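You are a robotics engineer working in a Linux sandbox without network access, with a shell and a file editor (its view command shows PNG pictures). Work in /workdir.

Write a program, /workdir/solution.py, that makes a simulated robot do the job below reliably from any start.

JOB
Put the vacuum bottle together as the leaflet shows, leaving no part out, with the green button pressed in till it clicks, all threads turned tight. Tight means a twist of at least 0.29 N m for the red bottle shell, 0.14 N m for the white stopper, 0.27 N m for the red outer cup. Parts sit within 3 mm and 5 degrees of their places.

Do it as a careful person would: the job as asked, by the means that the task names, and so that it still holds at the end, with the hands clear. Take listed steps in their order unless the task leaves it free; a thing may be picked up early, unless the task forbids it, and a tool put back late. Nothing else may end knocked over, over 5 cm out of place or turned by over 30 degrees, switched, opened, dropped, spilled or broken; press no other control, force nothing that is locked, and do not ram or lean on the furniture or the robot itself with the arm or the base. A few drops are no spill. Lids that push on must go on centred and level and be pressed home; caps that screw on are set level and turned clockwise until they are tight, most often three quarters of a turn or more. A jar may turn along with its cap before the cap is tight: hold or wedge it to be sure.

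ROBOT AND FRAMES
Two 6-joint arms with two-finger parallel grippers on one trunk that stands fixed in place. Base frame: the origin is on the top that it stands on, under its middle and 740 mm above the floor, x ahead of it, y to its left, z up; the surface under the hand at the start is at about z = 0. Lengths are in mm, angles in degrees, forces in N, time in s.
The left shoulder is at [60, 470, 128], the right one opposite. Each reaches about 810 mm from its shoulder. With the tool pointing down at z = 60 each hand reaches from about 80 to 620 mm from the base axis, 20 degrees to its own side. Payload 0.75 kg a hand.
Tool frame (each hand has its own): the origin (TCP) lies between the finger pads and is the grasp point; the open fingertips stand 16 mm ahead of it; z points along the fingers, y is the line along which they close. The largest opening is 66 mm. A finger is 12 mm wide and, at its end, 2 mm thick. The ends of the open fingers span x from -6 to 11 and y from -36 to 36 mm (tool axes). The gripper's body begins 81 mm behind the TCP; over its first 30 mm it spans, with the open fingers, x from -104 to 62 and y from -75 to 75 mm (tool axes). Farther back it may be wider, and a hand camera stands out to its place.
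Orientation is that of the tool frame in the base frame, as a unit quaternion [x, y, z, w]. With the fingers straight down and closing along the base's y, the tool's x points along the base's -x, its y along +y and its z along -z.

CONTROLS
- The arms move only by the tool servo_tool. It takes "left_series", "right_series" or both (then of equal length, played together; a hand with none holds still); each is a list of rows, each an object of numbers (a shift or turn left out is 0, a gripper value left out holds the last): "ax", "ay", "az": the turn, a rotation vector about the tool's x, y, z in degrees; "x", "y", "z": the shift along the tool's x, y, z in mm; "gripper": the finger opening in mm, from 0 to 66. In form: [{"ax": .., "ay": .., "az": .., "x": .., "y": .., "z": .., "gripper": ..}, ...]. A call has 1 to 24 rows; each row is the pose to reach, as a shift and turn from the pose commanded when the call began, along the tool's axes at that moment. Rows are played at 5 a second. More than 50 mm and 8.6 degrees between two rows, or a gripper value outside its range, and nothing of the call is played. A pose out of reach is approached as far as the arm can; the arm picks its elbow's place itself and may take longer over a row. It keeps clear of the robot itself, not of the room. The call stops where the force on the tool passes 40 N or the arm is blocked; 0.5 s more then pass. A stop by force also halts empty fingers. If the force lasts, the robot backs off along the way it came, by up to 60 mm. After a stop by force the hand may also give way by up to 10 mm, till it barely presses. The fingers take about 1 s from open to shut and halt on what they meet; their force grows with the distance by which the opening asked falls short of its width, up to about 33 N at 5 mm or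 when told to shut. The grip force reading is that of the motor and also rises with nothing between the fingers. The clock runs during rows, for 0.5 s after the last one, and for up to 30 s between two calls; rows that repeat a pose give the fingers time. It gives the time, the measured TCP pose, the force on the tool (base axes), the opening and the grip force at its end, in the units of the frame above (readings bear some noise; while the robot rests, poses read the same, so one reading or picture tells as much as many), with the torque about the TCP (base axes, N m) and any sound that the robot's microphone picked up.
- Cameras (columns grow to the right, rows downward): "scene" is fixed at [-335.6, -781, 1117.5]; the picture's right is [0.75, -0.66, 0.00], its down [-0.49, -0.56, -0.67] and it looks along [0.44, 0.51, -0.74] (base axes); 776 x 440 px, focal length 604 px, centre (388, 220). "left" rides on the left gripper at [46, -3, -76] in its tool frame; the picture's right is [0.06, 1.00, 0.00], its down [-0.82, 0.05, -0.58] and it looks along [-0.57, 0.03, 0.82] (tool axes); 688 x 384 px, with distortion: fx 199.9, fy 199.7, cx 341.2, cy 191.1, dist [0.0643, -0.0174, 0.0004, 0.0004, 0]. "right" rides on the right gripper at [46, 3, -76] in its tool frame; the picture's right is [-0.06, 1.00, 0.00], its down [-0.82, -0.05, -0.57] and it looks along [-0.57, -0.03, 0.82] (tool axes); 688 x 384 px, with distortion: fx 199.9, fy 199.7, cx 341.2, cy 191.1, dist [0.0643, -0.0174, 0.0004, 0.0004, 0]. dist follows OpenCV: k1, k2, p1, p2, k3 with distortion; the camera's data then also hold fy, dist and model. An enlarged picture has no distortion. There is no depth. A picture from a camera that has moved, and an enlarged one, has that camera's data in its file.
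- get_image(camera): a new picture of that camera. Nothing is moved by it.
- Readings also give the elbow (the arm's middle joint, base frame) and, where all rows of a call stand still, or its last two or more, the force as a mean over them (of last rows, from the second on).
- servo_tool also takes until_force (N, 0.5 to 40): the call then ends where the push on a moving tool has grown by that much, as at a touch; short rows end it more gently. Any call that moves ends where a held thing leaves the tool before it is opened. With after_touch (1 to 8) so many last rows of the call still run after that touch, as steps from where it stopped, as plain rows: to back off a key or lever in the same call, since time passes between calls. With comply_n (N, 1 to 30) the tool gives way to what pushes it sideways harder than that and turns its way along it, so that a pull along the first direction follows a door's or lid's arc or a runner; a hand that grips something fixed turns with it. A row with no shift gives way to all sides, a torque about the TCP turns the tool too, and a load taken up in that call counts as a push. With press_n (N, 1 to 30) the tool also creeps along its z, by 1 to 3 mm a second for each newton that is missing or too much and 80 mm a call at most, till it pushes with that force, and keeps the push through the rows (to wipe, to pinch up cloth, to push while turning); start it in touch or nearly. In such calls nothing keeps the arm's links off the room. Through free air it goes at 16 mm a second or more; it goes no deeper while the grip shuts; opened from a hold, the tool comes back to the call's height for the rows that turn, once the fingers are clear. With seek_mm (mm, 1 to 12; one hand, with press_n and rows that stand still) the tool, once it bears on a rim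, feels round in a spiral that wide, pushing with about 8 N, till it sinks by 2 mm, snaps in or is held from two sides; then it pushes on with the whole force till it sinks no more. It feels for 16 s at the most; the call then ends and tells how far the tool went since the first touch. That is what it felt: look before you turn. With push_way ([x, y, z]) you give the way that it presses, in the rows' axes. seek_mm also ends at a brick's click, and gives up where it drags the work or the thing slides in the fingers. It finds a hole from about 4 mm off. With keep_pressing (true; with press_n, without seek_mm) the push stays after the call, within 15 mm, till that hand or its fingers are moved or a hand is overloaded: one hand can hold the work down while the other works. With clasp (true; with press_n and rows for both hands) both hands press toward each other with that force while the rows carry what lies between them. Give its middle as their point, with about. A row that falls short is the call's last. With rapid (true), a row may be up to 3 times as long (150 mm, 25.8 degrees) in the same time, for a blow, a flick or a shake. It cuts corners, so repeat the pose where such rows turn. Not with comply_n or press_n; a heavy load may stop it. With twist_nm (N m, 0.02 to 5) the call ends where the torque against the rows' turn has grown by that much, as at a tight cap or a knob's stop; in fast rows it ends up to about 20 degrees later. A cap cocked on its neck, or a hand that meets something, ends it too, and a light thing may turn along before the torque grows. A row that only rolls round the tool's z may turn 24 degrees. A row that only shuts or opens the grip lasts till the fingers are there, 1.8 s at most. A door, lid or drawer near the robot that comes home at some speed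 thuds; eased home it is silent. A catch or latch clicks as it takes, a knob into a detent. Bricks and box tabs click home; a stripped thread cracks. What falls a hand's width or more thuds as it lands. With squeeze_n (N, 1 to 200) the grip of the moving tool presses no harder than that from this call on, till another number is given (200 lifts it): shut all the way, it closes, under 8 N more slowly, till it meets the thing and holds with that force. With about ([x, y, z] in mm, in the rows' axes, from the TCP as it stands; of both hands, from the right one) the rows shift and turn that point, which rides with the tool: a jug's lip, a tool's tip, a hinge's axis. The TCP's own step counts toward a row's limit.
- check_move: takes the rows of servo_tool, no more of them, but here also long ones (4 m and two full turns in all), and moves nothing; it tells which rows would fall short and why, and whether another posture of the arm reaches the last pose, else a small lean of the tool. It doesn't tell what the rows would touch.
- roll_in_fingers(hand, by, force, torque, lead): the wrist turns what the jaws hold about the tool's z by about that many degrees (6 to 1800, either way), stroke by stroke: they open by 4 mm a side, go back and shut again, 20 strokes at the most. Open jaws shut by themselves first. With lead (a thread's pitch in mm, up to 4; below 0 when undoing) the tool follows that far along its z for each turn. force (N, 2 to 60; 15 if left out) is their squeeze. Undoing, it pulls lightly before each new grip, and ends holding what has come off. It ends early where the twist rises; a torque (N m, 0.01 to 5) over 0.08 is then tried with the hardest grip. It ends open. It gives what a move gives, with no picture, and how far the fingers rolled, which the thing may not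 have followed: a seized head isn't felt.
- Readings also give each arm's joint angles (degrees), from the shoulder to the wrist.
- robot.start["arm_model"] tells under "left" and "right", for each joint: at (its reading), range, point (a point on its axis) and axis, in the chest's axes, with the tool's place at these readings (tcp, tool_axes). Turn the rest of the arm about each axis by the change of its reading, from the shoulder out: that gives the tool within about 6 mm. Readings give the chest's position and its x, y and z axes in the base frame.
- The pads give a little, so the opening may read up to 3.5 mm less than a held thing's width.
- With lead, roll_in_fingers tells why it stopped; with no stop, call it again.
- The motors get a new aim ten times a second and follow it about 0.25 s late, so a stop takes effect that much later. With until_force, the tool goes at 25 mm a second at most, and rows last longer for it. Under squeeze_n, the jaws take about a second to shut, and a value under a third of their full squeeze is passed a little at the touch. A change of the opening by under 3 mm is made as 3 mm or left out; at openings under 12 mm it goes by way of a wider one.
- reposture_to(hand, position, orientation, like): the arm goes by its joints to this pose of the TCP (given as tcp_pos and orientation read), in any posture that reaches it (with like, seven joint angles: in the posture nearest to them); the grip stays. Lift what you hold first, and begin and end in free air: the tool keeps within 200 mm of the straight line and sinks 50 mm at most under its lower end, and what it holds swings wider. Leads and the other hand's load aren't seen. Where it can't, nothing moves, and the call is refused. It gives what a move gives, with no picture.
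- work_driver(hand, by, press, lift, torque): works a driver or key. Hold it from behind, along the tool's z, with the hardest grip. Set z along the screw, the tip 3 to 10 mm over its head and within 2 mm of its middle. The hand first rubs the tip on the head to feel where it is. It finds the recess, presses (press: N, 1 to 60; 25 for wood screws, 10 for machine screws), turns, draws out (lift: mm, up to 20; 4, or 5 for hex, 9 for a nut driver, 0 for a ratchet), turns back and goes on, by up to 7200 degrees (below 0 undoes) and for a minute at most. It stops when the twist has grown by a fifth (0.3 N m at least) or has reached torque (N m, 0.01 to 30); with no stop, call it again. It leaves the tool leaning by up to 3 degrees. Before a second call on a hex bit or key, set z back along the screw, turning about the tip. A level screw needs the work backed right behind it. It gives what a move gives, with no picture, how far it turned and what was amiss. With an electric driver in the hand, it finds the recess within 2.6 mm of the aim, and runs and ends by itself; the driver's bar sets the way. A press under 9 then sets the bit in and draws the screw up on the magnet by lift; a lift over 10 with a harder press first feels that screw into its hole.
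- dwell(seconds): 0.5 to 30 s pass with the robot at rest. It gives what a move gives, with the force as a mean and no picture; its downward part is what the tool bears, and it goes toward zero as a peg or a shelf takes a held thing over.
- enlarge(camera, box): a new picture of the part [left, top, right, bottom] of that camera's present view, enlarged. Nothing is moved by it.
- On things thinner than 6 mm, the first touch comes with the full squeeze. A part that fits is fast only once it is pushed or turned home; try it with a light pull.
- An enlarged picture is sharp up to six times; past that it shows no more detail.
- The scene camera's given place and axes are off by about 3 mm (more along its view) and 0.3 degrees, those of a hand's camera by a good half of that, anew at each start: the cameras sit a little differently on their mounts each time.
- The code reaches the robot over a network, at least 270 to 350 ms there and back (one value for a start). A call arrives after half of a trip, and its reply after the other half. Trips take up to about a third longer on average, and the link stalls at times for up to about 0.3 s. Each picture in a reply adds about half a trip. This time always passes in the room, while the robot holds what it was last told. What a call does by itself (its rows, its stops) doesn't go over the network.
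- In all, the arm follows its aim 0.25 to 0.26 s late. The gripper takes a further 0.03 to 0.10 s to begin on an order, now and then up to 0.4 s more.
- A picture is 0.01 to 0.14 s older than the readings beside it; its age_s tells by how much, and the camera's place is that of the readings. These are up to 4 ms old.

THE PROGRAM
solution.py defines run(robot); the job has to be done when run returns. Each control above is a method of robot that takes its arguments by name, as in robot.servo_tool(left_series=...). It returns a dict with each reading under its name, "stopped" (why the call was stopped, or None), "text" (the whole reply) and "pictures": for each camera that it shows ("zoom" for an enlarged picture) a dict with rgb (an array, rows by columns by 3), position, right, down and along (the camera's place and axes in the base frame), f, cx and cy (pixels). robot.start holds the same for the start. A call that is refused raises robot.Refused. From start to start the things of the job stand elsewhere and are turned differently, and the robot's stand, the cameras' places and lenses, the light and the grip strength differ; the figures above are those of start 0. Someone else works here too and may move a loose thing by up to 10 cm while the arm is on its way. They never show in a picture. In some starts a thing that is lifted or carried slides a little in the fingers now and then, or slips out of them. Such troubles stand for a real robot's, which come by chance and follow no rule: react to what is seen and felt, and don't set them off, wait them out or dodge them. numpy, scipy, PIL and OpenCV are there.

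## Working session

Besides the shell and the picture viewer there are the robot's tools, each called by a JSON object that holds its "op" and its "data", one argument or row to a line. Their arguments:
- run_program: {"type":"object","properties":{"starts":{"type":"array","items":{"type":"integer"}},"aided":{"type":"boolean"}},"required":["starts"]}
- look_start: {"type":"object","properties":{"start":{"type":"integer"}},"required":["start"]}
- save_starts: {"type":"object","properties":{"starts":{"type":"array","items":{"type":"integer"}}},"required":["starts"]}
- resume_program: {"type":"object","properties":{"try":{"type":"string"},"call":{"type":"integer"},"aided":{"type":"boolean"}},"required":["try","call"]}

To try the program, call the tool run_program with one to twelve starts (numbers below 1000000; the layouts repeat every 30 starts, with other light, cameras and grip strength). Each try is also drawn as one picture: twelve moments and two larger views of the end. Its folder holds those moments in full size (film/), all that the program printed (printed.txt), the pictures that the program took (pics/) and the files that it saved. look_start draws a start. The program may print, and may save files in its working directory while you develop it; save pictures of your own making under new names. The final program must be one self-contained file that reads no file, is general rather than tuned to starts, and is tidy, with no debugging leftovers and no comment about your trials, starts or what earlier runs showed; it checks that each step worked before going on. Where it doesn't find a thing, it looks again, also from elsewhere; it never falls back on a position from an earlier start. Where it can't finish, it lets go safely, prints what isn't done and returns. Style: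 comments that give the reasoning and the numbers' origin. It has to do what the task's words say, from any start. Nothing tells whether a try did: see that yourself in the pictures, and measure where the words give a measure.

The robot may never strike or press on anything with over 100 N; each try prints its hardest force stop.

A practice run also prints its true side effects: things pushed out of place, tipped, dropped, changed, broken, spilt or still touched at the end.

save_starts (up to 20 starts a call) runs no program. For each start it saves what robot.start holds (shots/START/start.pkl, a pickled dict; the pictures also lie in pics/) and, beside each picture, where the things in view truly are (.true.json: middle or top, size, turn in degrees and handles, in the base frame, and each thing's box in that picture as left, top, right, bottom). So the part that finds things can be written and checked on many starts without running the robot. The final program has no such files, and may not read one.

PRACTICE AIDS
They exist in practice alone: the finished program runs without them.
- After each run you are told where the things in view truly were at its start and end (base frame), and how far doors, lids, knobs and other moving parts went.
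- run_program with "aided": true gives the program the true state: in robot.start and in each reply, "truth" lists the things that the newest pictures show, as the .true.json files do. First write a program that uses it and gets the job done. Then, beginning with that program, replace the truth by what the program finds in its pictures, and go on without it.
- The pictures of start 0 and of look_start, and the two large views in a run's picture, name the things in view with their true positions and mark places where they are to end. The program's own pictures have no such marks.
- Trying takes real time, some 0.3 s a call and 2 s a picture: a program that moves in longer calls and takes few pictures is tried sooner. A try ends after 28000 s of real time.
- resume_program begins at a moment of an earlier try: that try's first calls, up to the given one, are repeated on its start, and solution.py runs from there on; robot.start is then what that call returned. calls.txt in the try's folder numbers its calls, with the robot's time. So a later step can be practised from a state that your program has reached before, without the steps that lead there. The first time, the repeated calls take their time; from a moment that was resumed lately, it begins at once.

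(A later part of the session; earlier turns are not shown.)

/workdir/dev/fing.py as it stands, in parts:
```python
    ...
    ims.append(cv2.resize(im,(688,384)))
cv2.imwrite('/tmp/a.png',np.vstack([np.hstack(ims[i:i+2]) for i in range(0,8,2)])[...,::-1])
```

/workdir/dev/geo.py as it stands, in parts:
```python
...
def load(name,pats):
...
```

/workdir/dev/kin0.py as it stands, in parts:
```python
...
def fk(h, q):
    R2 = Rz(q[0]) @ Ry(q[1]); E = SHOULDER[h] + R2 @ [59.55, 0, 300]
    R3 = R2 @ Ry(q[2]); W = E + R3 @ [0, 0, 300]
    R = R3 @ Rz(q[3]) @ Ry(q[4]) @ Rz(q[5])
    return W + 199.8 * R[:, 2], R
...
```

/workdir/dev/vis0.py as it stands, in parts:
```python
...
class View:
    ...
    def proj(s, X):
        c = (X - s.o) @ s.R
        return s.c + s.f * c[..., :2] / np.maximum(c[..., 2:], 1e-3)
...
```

```bash
cd /workdir; cat > /tmp/k.py <<'E'
import sys,pickle; sys.path.insert(0,'/workdir/dev')
exec(open('dev/base0.py').read()+open('dev/kin0.py').read())
def jac(h,q):
    p,R=fk(h,q);J=[]
    for i in range(6):
        p2,R2=fk(h,q+1e-4*np.eye(6)[i]);J.append(np.r_[(p2-p)/1000,Rot.from_matrix(R2@R.T).as_rotvec()]/np.radians(1e-4))
    return np.array(J).T
L=pickle.load(open('runs/008_start7/fr.pkl','rb'))
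D=np.array([l[2]-l[1] for l in L]);T=np.array([jac('left',l[2]).T@np.r_[l[4],l[5]] for l in L])
for i in range(6):
    a=np.polyfit(D[:,i],T[:,i],1);print(i,a,'Nm/deg',a[0]*57.3,np.std(T[:,i]-np.polyval(a,D[:,i])),np.ptp(D[:,i]),np.ptp(T[:,i]))
for l,d,t in list(zip(L,D,T))[:32]: print(l[0],d,t)
E
python3 /tmp/k.py; cat runs/008_start7/printed.txt
```

```text
0 [0.29 0.03] Nm/deg 16.746062568949682 0.21302535240902395 0.8801191805170561 0.8735427468155514
1 [-0.2   0.12] Nm/deg -11.618396084586614 0.33650466784436056 1.592169702779743 1.7492912535126035
2 [ 2.27 -0.49] Nm/deg 130.08116317032528 0.44245860779228685 1.4254243070364936 3.3544443355276297
3 [ 0.1  -0.03] Nm/deg 5.692171712090582 0.10701522053248408 0.7420362319311082 0.48523755551496184
4 [-0.8  -0.13] Nm/deg -45.910037871541405 0.5835321012704789 0.7549403859756652 1.9881850613756664
5 [0.12 0.03] Nm/deg 7.122242473620886 0.029183232332391777 1.1084149803748145 0.17373085766790775
arrive [ 0.21  0.77 -0.27  0.23  0.16 -0.53] [ 0.43 -0.37 -1.19  0.1  -0.66 -0.04]
dwell [ 0.17  0.73 -0.16  0.28 -0.03 -0.53] [ 0.18 -0.18 -1.43 -0.03 -0.91 -0.06]
dwell [ 0.17  0.73 -0.16  0.28 -0.03 -0.53] [ 0.27 -0.22 -1.47  0.04 -0.92 -0.01]
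dwell [ 0.17  0.73 -0.16  0.28 -0.03 -0.53] [-0.06 -0.32 -1.34 -0.09 -0.79 -0.05]
step1 [-0.07  0.52  0.03  0.02 -0.09 -0.41] [-0.25 -0.16 -0.85 -0.14 -0.58 -0.04]
step2 [-0.34  0.24  0.33  0.26  0.01 -0.72] [-0.29  0.45  0.37 -0.19  0.04 -0.07]
step3 [-0.27 -0.01  0.61 -0.02 -0.23 -0.48] [-0.16  0.46  0.98 -0.12  0.48 -0.09]
step4 [-0.45 -0.33  0.75  0.19  0.06 -0.69] [-0.04  0.62  1.28 -0.1   0.65 -0.08]
step5 [-0.32 -0.26  0.43  0.13  0.22 -0.51] [ 0.3   0.75  1.75  0.08  0.9  -0.03]
step6 [-0.19 -0.37  0.62 -0.03 -0.01 -0.4 ] [ 0.47  0.25  1.15  0.15  0.74 -0.04]
step7 [-0.46 -0.49  0.87  0.21 -0.29 -0.7 ] [-0.19  0.58  1.44 -0.12  0.79 -0.06]
step6 [-0.19 -0.22  0.53  0.54  0.07 -0.29] [-0.27  0.1   1.3  -0.14  0.85  0.01]
step5 [ 0.07  0.06  0.24  0.52  0.36 -0.02] [ 0.34 -0.31  0.47  0.22  0.51  0.08]
step4 [0.32 0.16 0.16 0.02 0.22 0.23] [-0.02  0.28  0.26  0.05  0.11  0.06]
step3 [ 0.08  0.45 -0.19  0.4   0.37 -0.14] [-0.1  -0.26 -0.67  0.02 -0.35  0.07]
step2 [ 0.2   0.68 -0.27  0.53  0.02  0.01] [ 0.1  -0.01 -1.2   0.13 -0.82  0.07]
step1 [ 0.32  0.82 -0.37  0.17  0.17  0.2 ] [ 0.2  -0.17 -1.26  0.09 -0.8   0.04]
step0 [ 0.2   0.95 -0.48  0.57  0.39 -0.06] [ 0.34 -0.19 -1.16  0.15 -0.71  0.03]
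step-1 [ 0.19  0.69 -0.17  0.47  0.13  0.03] [-0.01  0.05 -1.03  0.03 -0.72  0.02]
step-2 [ 0.17  0.82 -0.39  0.33  0.35  0.02] [ 0.06  0.06 -1.4   0.1  -1.05  0.08]
step-3 [ 0.21  0.65 -0.08  0.35  0.03  0.03] [ 0.45  0.18 -0.93  0.21 -0.68  0.05]
step-4 [ 0.23  0.82 -0.19  0.46  0.12  0.09] [-0.16  0.18 -0.6  -0.06 -0.54  0.04]
step-5 [ 0.24  0.75 -0.4   0.58  0.1  -0.06] [ 0.13 -0.04 -1.08  0.08 -0.72  0.04]
step-6 [ 0.23  0.75 -0.27  0.44  0.1  -0.05] [ 0.04  0.01 -1.3   0.08 -0.87  0.07]
step-7 [ 0.14  0.88 -0.49  0.61  0.32 -0.12] [ 0.01  0.12 -1.06  0.03 -0.84  0.05]
step-6 [-0.16  0.61 -0.21  0.38  0.04 -0.42] [-0.05  0.2  -0.72 -0.04 -0.58 -0.01]
step-5 [-0.35  0.35  0.07  0.1  -0.21 -0.6 ] [-0.41 -0.41 -1.25 -0.26 -0.72 -0.08]
step-4 [-0.32  0.17  0.28  0.17 -0.26 -0.58] [-0.15  0.47  0.35 -0.12 -0.01 -0.08]
step-3 [-0.56 -0.1   0.52  0.42 -0.21 -0.7 ] [ 0.45  0.28  0.57  0.13  0.23 -0.04]
step-2 [-0.42 -0.29  0.38  0.36  0.3  -0.68] [-0.04  0.49  1.21 -0.06  0.7  -0.06]
step-1 [-0.45 -0.44  0.58  0.46 -0.03 -0.71] [-0.36  0.27  1.19 -0.2   0.69 -0.04]
step0 [-0.4  -0.64  0.93  0.21 -0.37 -0.66] [-0.38  0.41  1.56 -0.17  0.94 -0.03]
66 66.0 0.1
45 44.8 0.1
25 24.8 0.0
0 0.0 22.9
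[305.8, 77.4, 33.3] [2.6, -5.5, 3.4] None
[304.9, 94.6, 34.5] [2.4, -7.1, 2.8] None
[304.3, 113.6, 36.0] [2.5, -7.6, 4.2] None
```

```bash
cd /workdir; df -h . | tail -1; du -sh runs; python3 - <<'E'
import json,numpy as np,pickle
np.set_printoptions(precision=1, suppress=True, linewidth=200)
for s in range(30):
    T={}
    for c in('scene','left','right'):
        j=json.load(open(f'shots/{s}/pics/000_{c}.true.json'))
        for t in (j if isinstance(j,list) else j.get('things',j)): T[t['name']]=t
    if s==0: print(T['leaflet'],T['yellow teacloth'],T['yellow carrying ring'])
    b=T['bottle work board'];y0=b['centre'][1];r=pickle.load(open(f'shots/{s}/start.pkl','rb'))
    f=lambda n:(np.array(T[n]['centre'])-[0,y0,0],T[n]['yaw']) if n in T else None
    print(s,b['centre'],b['yaw'],*f('bottle foot'),*f('leaflet'),f('yellow teacloth'),r['pictures']['scene']['position'],round(r['pictures']['scene']['f']))
E
```

```text
/dev/vda        252G  2.1G   80G   3% /
522M	runsTraceback (most recent call last):
  File "<stdin>", line 8, in <module>
KeyError: 'yellow teacloth'
```

```bash
cd /workdir; cat > /tmp/top.py <<'E'
import sys,pickle,json; sys.path.insert(0,'/workdir/dev')
from vis0 import *
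acc=[]
for s in range(30):
    r=pickle.load(open(f'shots/{s}/start.pkl','rb'));v=View(r['pictures']['scene'])
    j=json.load(open(f'shots/{s}/pics/000_scene.true.json'));T={t['name']:t for t in (j if isinstance(j,list) else j.get('things',j))}
    y0=T['bottle work board']['centre'][1]
    y,x=np.meshgrid(np.arange(750,-750,-1.),np.arange(800,-100,-1.))
    m=v.proj(np.stack([x,y+y0,0*x+14],-1)).astype(np.float32)
    acc.append(cv2.remap(v.rgb,m[...,0],m[...,1],cv2.INTER_CUBIC))
im=np.median(acc,0).astype(np.uint8)
for k in range(-700,800,100):
    cv2.putText(im,str(k),(750-k-12,12),0,.4,(255,255,0));cv2.putText(im,str(k),(0,800-k+4),0,.4,(255,255,0))
    for l in range(-100,800,100): cv2.circle(im,(750-k,800-l),1,(0,255,255),-1)
cv2.imwrite('/tmp/a.png',im[...,::-1])
E
python3 /tmp/top.py
```

```text
(no output)
```

View /tmp/a.png

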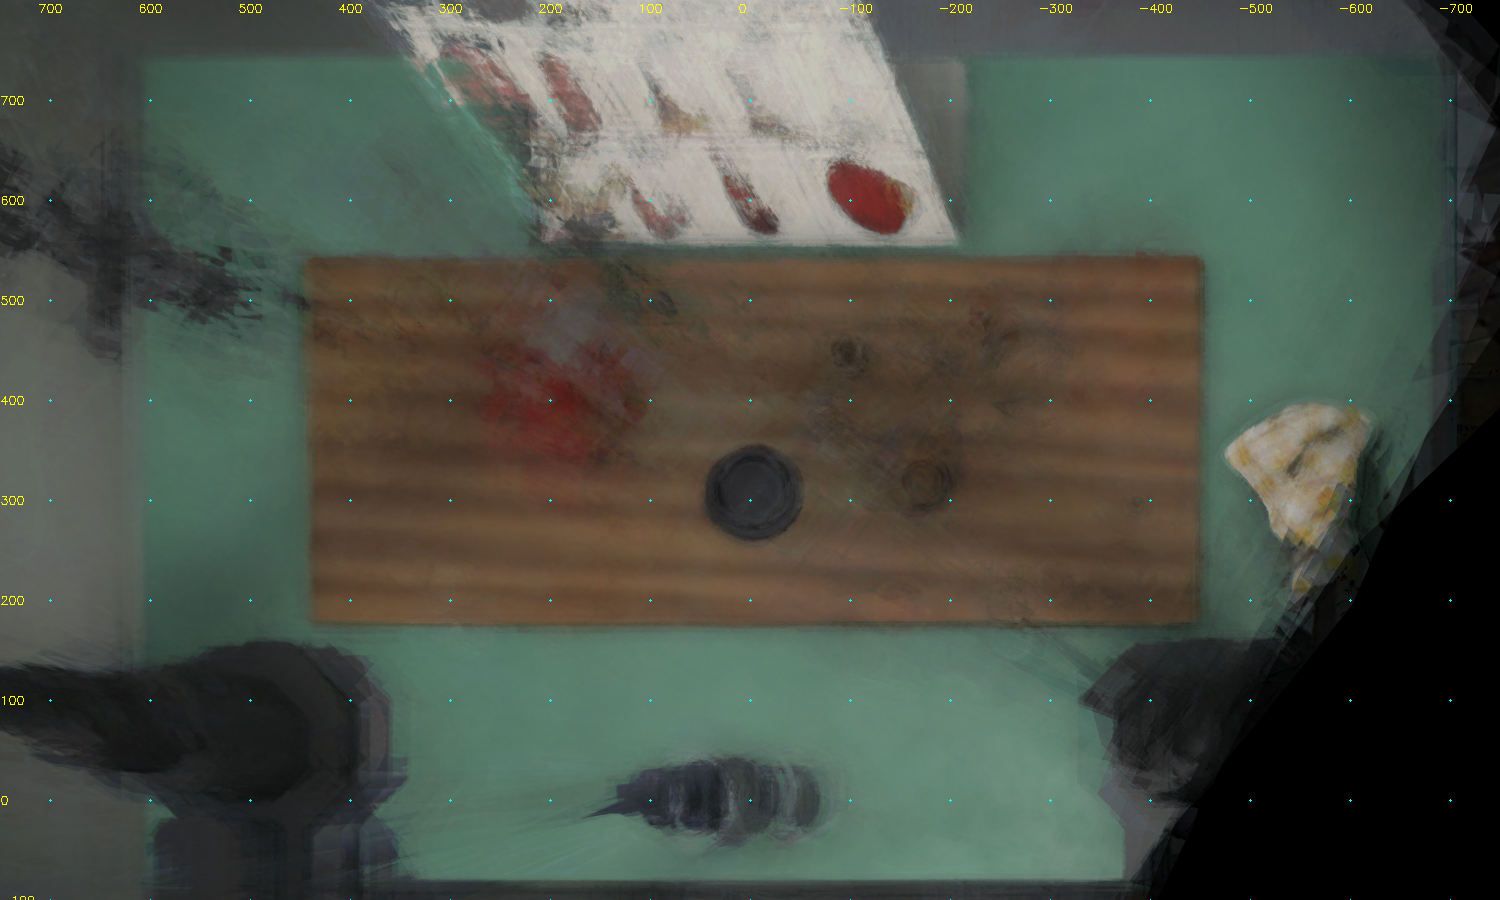

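```bash
cd /workdir; python3 - <<'E'
import json,numpy as np,pickle
np.set_printoptions(precision=0, suppress=True, linewidth=200)
names=set()
for s in range(30):
    T={}
    for c in('scene','left','right'):
        j=json.load(open(f'shots/{s}/pics/000_{c}.true.json'))
        for t in (j if isinstance(j,list) else j.get('things',j)): T[t['name']]=t
    names|=set(T)
    if s==0: print(T['leaflet'],T['yellow carrying ring'])
    b=T['bottle work board'];y0=b['centre'][1];r=pickle.load(open(f'shots/{s}/start.pkl','rb'))
    f=lambda n:(np.array(T[n]['centre'])-[0,y0,0],T[n]['yaw']) if n in T else (None,None)
    print(s,b['centre'],b['yaw'],*f('bottle foot'),*f('leaflet'),*f('yellow teacloth'),r['pictures']['scene']['position'],round(r['pictures']['scene']['f']))
print(names)
E
```

```text
{'name': 'leaflet', 'centre': [658.0, -47.0, 133.0], 'size': [420.0, 193.0, 265.0], 'yaw': -90.0, 'tilt': 0, 'foot_top_z': [0.0, 265.0], 'box': [273, 219, 557, 431]} {'name': 'yellow carrying ring', 'centre': [348.0, 329.0, 12.0], 'size': [92.0, 62.0, 8.0], 'yaw': 74.0, 'tilt': 0, 'foot_top_z': [8.0, 16.0], 'box': [693, 43, 730, 110]}
0 [363.0, -40.0, 10.0] -90.0 [308.   0.  18.] -90.0 [658.  -7. 133.] -90.0 None None [-336. -781. 1118.] 604Traceback (most recent call last):
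  File "<stdin>", line 13, in <module>
  File "<stdin>", line 12, in <lambda>
KeyError: 'yaw'
```

```bash
cd /workdir; python3 - <<'E'
import json,numpy as np,pickle
np.set_printoptions(precision=0, suppress=True, linewidth=200)
names=set();A=[]
for s in range(30):
    T={}
    for c in('scene','left','right'):
        j=json.load(open(f'shots/{s}/pics/000_{c}.true.json'))
        for t in (j if isinstance(j,list) else j.get('things',j)): T[t['name']]=t
    names|=set(T)
    b=T['bottle work board'];y0=b['centre'][1];r=pickle.load(open(f'shots/{s}/start.pkl','rb'))
    f=lambda n:(np.array(T[n]['centre'])-[0,y0,0],T[n].get('yaw')) if n in T else (None,None)
    print(s,b['centre'],b['yaw'],*f('bottle foot'),*f('leaflet'),T['leaflet']['size'][1],r['pictures']['scene']['position'],round(r['pictures']['scene']['f']))
    if 'yellow teacloth' in T: c=T['yellow teacloth']
print(names,c)
E
```

```text
0 [363.0, -40.0, 10.0] -90.0 [308.   0.  18.] -90.0 [658.  -7. 133.] -90.0 193.0 [-336. -781. 1118.] 604
1 [363.0, 10.0, 10.0] -90.0 [308.   0.  18.] -90.0 [656.   0. 133.] -90.0 193.0 [-70. 524. 960.] 472
2 [363.0, -40.0, 10.0] -90.0 [308.   0.  18.] -90.0 [656.   0. 133.] -90.0 193.0 [-215.  -12. 1419.] 604
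3 [363.0, 10.0, 10.0] -90.0 [308.   0.  18.] -90.0 [662.  39. 133.] -91.0 193.0 [-192. -654. 1295.] 604
4 [363.0, 60.0, 10.0] -90.0 [308.   0.  18.] -90.0 [658.  34. 133.] -90.0 193.0 [-401. -726. 1131.] 604
5 [363.0, 110.0, 10.0] -90.0 [308.   0.  18.] -90.0 [658. -35. 133.] -90.0 193.0 [ -623. -1537.  1546.] 604
6 [363.0, 10.0, 10.0] -90.0 [308.   0.  18.] -90.0 [656.   0. 133.] -90.0 193.0 [-112. -888. 1084.] 604
7 [363.0, 60.0, 10.0] -90.0 [308.   0.  18.] -90.0 [656.   0. 133.] -90.0 193.0 [-239. -799. 1114.] 604
8 [363.0, -40.0, 10.0] -90.0 [308.   0.  18.] -90.0 [656.   0. 133.] -90.0 193.0 [-238.  445. 1239.] 604
9 [363.0, -40.0, 10.0] -90.0 [308.   0.  18.] -90.0 [656.   0. 133.] -90.0 193.0 [-401. -870. 1488.] 604
10 [363.0, -40.0, 10.0] -90.0 [308.   0.  18.] -90.0 [656.   0. 133.] -90.0 193.0 [-126.   86. 1412.] 604
11 [363.0, 60.0, 10.0] -90.0 [308.   0.  18.] -90.0 [664.  15. 133.] -90.0 193.0 [  74. -615.  924.] 537
12 [363.0, 60.0, 10.0] -90.0 [308.   0.  18.] -90.0 [656.   0. 133.] -90.0 193.0 [ -60. -595.  818.] 520
13 [363.0, 10.0, 10.0] -90.0 [308.   0.  18.] -90.0 [656.   0. 133.] -90.0 193.0 [ -186. -1159.   712.] 604
14 [363.0, -40.0, 10.0] -90.0 [308.   0.  18.] -90.0 [656.   0. 133.] -90.0 193.0 [ -25. -877. 1154.] 604
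15 [363.0, 10.0, 10.0] -90.0 [308.   0.  18.] -90.0 [656.   0. 133.] -90.0 193.0 [ -14. -586.  815.] 461
16 [363.0, 10.0, 10.0] -90.0 [308.   0.  18.] -90.0 [656.   0. 133.] -90.0 193.0 [-432. -726. 1554.] 604
17 [363.0, -40.0, 10.0] -90.0 [308.   0.  18.] -90.0 [658.   0. 133.] -90.0 193.0 [  45. -771.  910.] 552
18 [363.0, 10.0, 10.0] -90.0 [308.   0.  18.] -90.0 [662. -15. 133.] -90.0 193.0 [  21. -648.  841.] 436
19 [363.0, -40.0, 10.0] -90.0 [308.   0.  18.] -90.0 [656.   0. 133.] -90.0 193.0 [ -82. -743.  914.] 582
20 [363.0, 60.0, 10.0] -90.0 [308.   0.  18.] -90.0 [661. -52. 133.] -91.0 193.0 [-273. -704. 1125.] 604
21 [363.0, -40.0, 10.0] -90.0 [308.   0.  18.] -90.0 [656.   0. 133.] -90.0 193.0 [ -22. -672.  874.] 535
22 [363.0, -40.0, 10.0] -90.0 [308.   0.  18.] -90.0 [656.   0. 133.] -90.0 193.0 [  39. -628.  921.] 445
23 [363.0, -40.0, 10.0] -90.0 [308.   0.  18.] -90.0 [656.   0. 133.] -90.0 193.0 [  27. -670.  918.] 496
24 [363.0, 10.0, 10.0] -90.0 [308.   0.  18.] -90.0 [659.  -9. 133.] -89.0 193.0 [-139.  547.  867.] 460
25 [363.0, -40.0, 10.0] -90.0 [308.   0.  18.] -90.0 [662.  -8. 133.] -91.0 193.0 [-185. -940. 1193.] 604
26 [363.0, -40.0, 10.0] -90.0 [308.   0.  18.] -90.0 [656.   0. 133.] -90.0 193.0 [-186. -837. 1127.] 604
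27 [363.0, 60.0, 10.0] -90.0 [308.   0.  18.] -90.0 [656.   0. 133.] -90.0 193.0 [-185.  201. 1504.] 542
28 [363.0, 60.0, 10.0] -90.0 [308.   0.  18.] -90.0 [656.   0. 133.] -90.0 193.0 [ 81. 631. 923.] 530
29 [363.0, 10.0, 10.0] -90.0 [308.   0.  18.] -90.0 [657.  74. 133.] -90.0 193.0 [-196. -603. 1000.] 557
{'orange cushion', 'yellow carrying ring', 'tea strainer', 'cream inner cup', 'red bottle shell', 'bottle work board', 'white stopper', 'yellow teacloth', 'red outer cup', 'white gasket', 'bottle foot', 'green pouring button', 'bottle liner', 'leaflet', 'grey bumper ring'} {'name': 'yellow teacloth', 'centre': [307.0, -554.0, 26.0], 'corners': [[393.0, -526.0, 1.0], [209.0, -522.0, 1.0], [202.0, -584.0, 29.0], [386.0, -611.0, 13.0]], 'top_z': 75.0, 'own_corners': [[310.0, -523.0, 1.0], [400.0, -596.0, 1.0], [336.0, -497.0, 1.0], [192.0, -566.0, 1.0]], 'lies_open': 0.17, 'box': [380, -49, 511, 115]}
```

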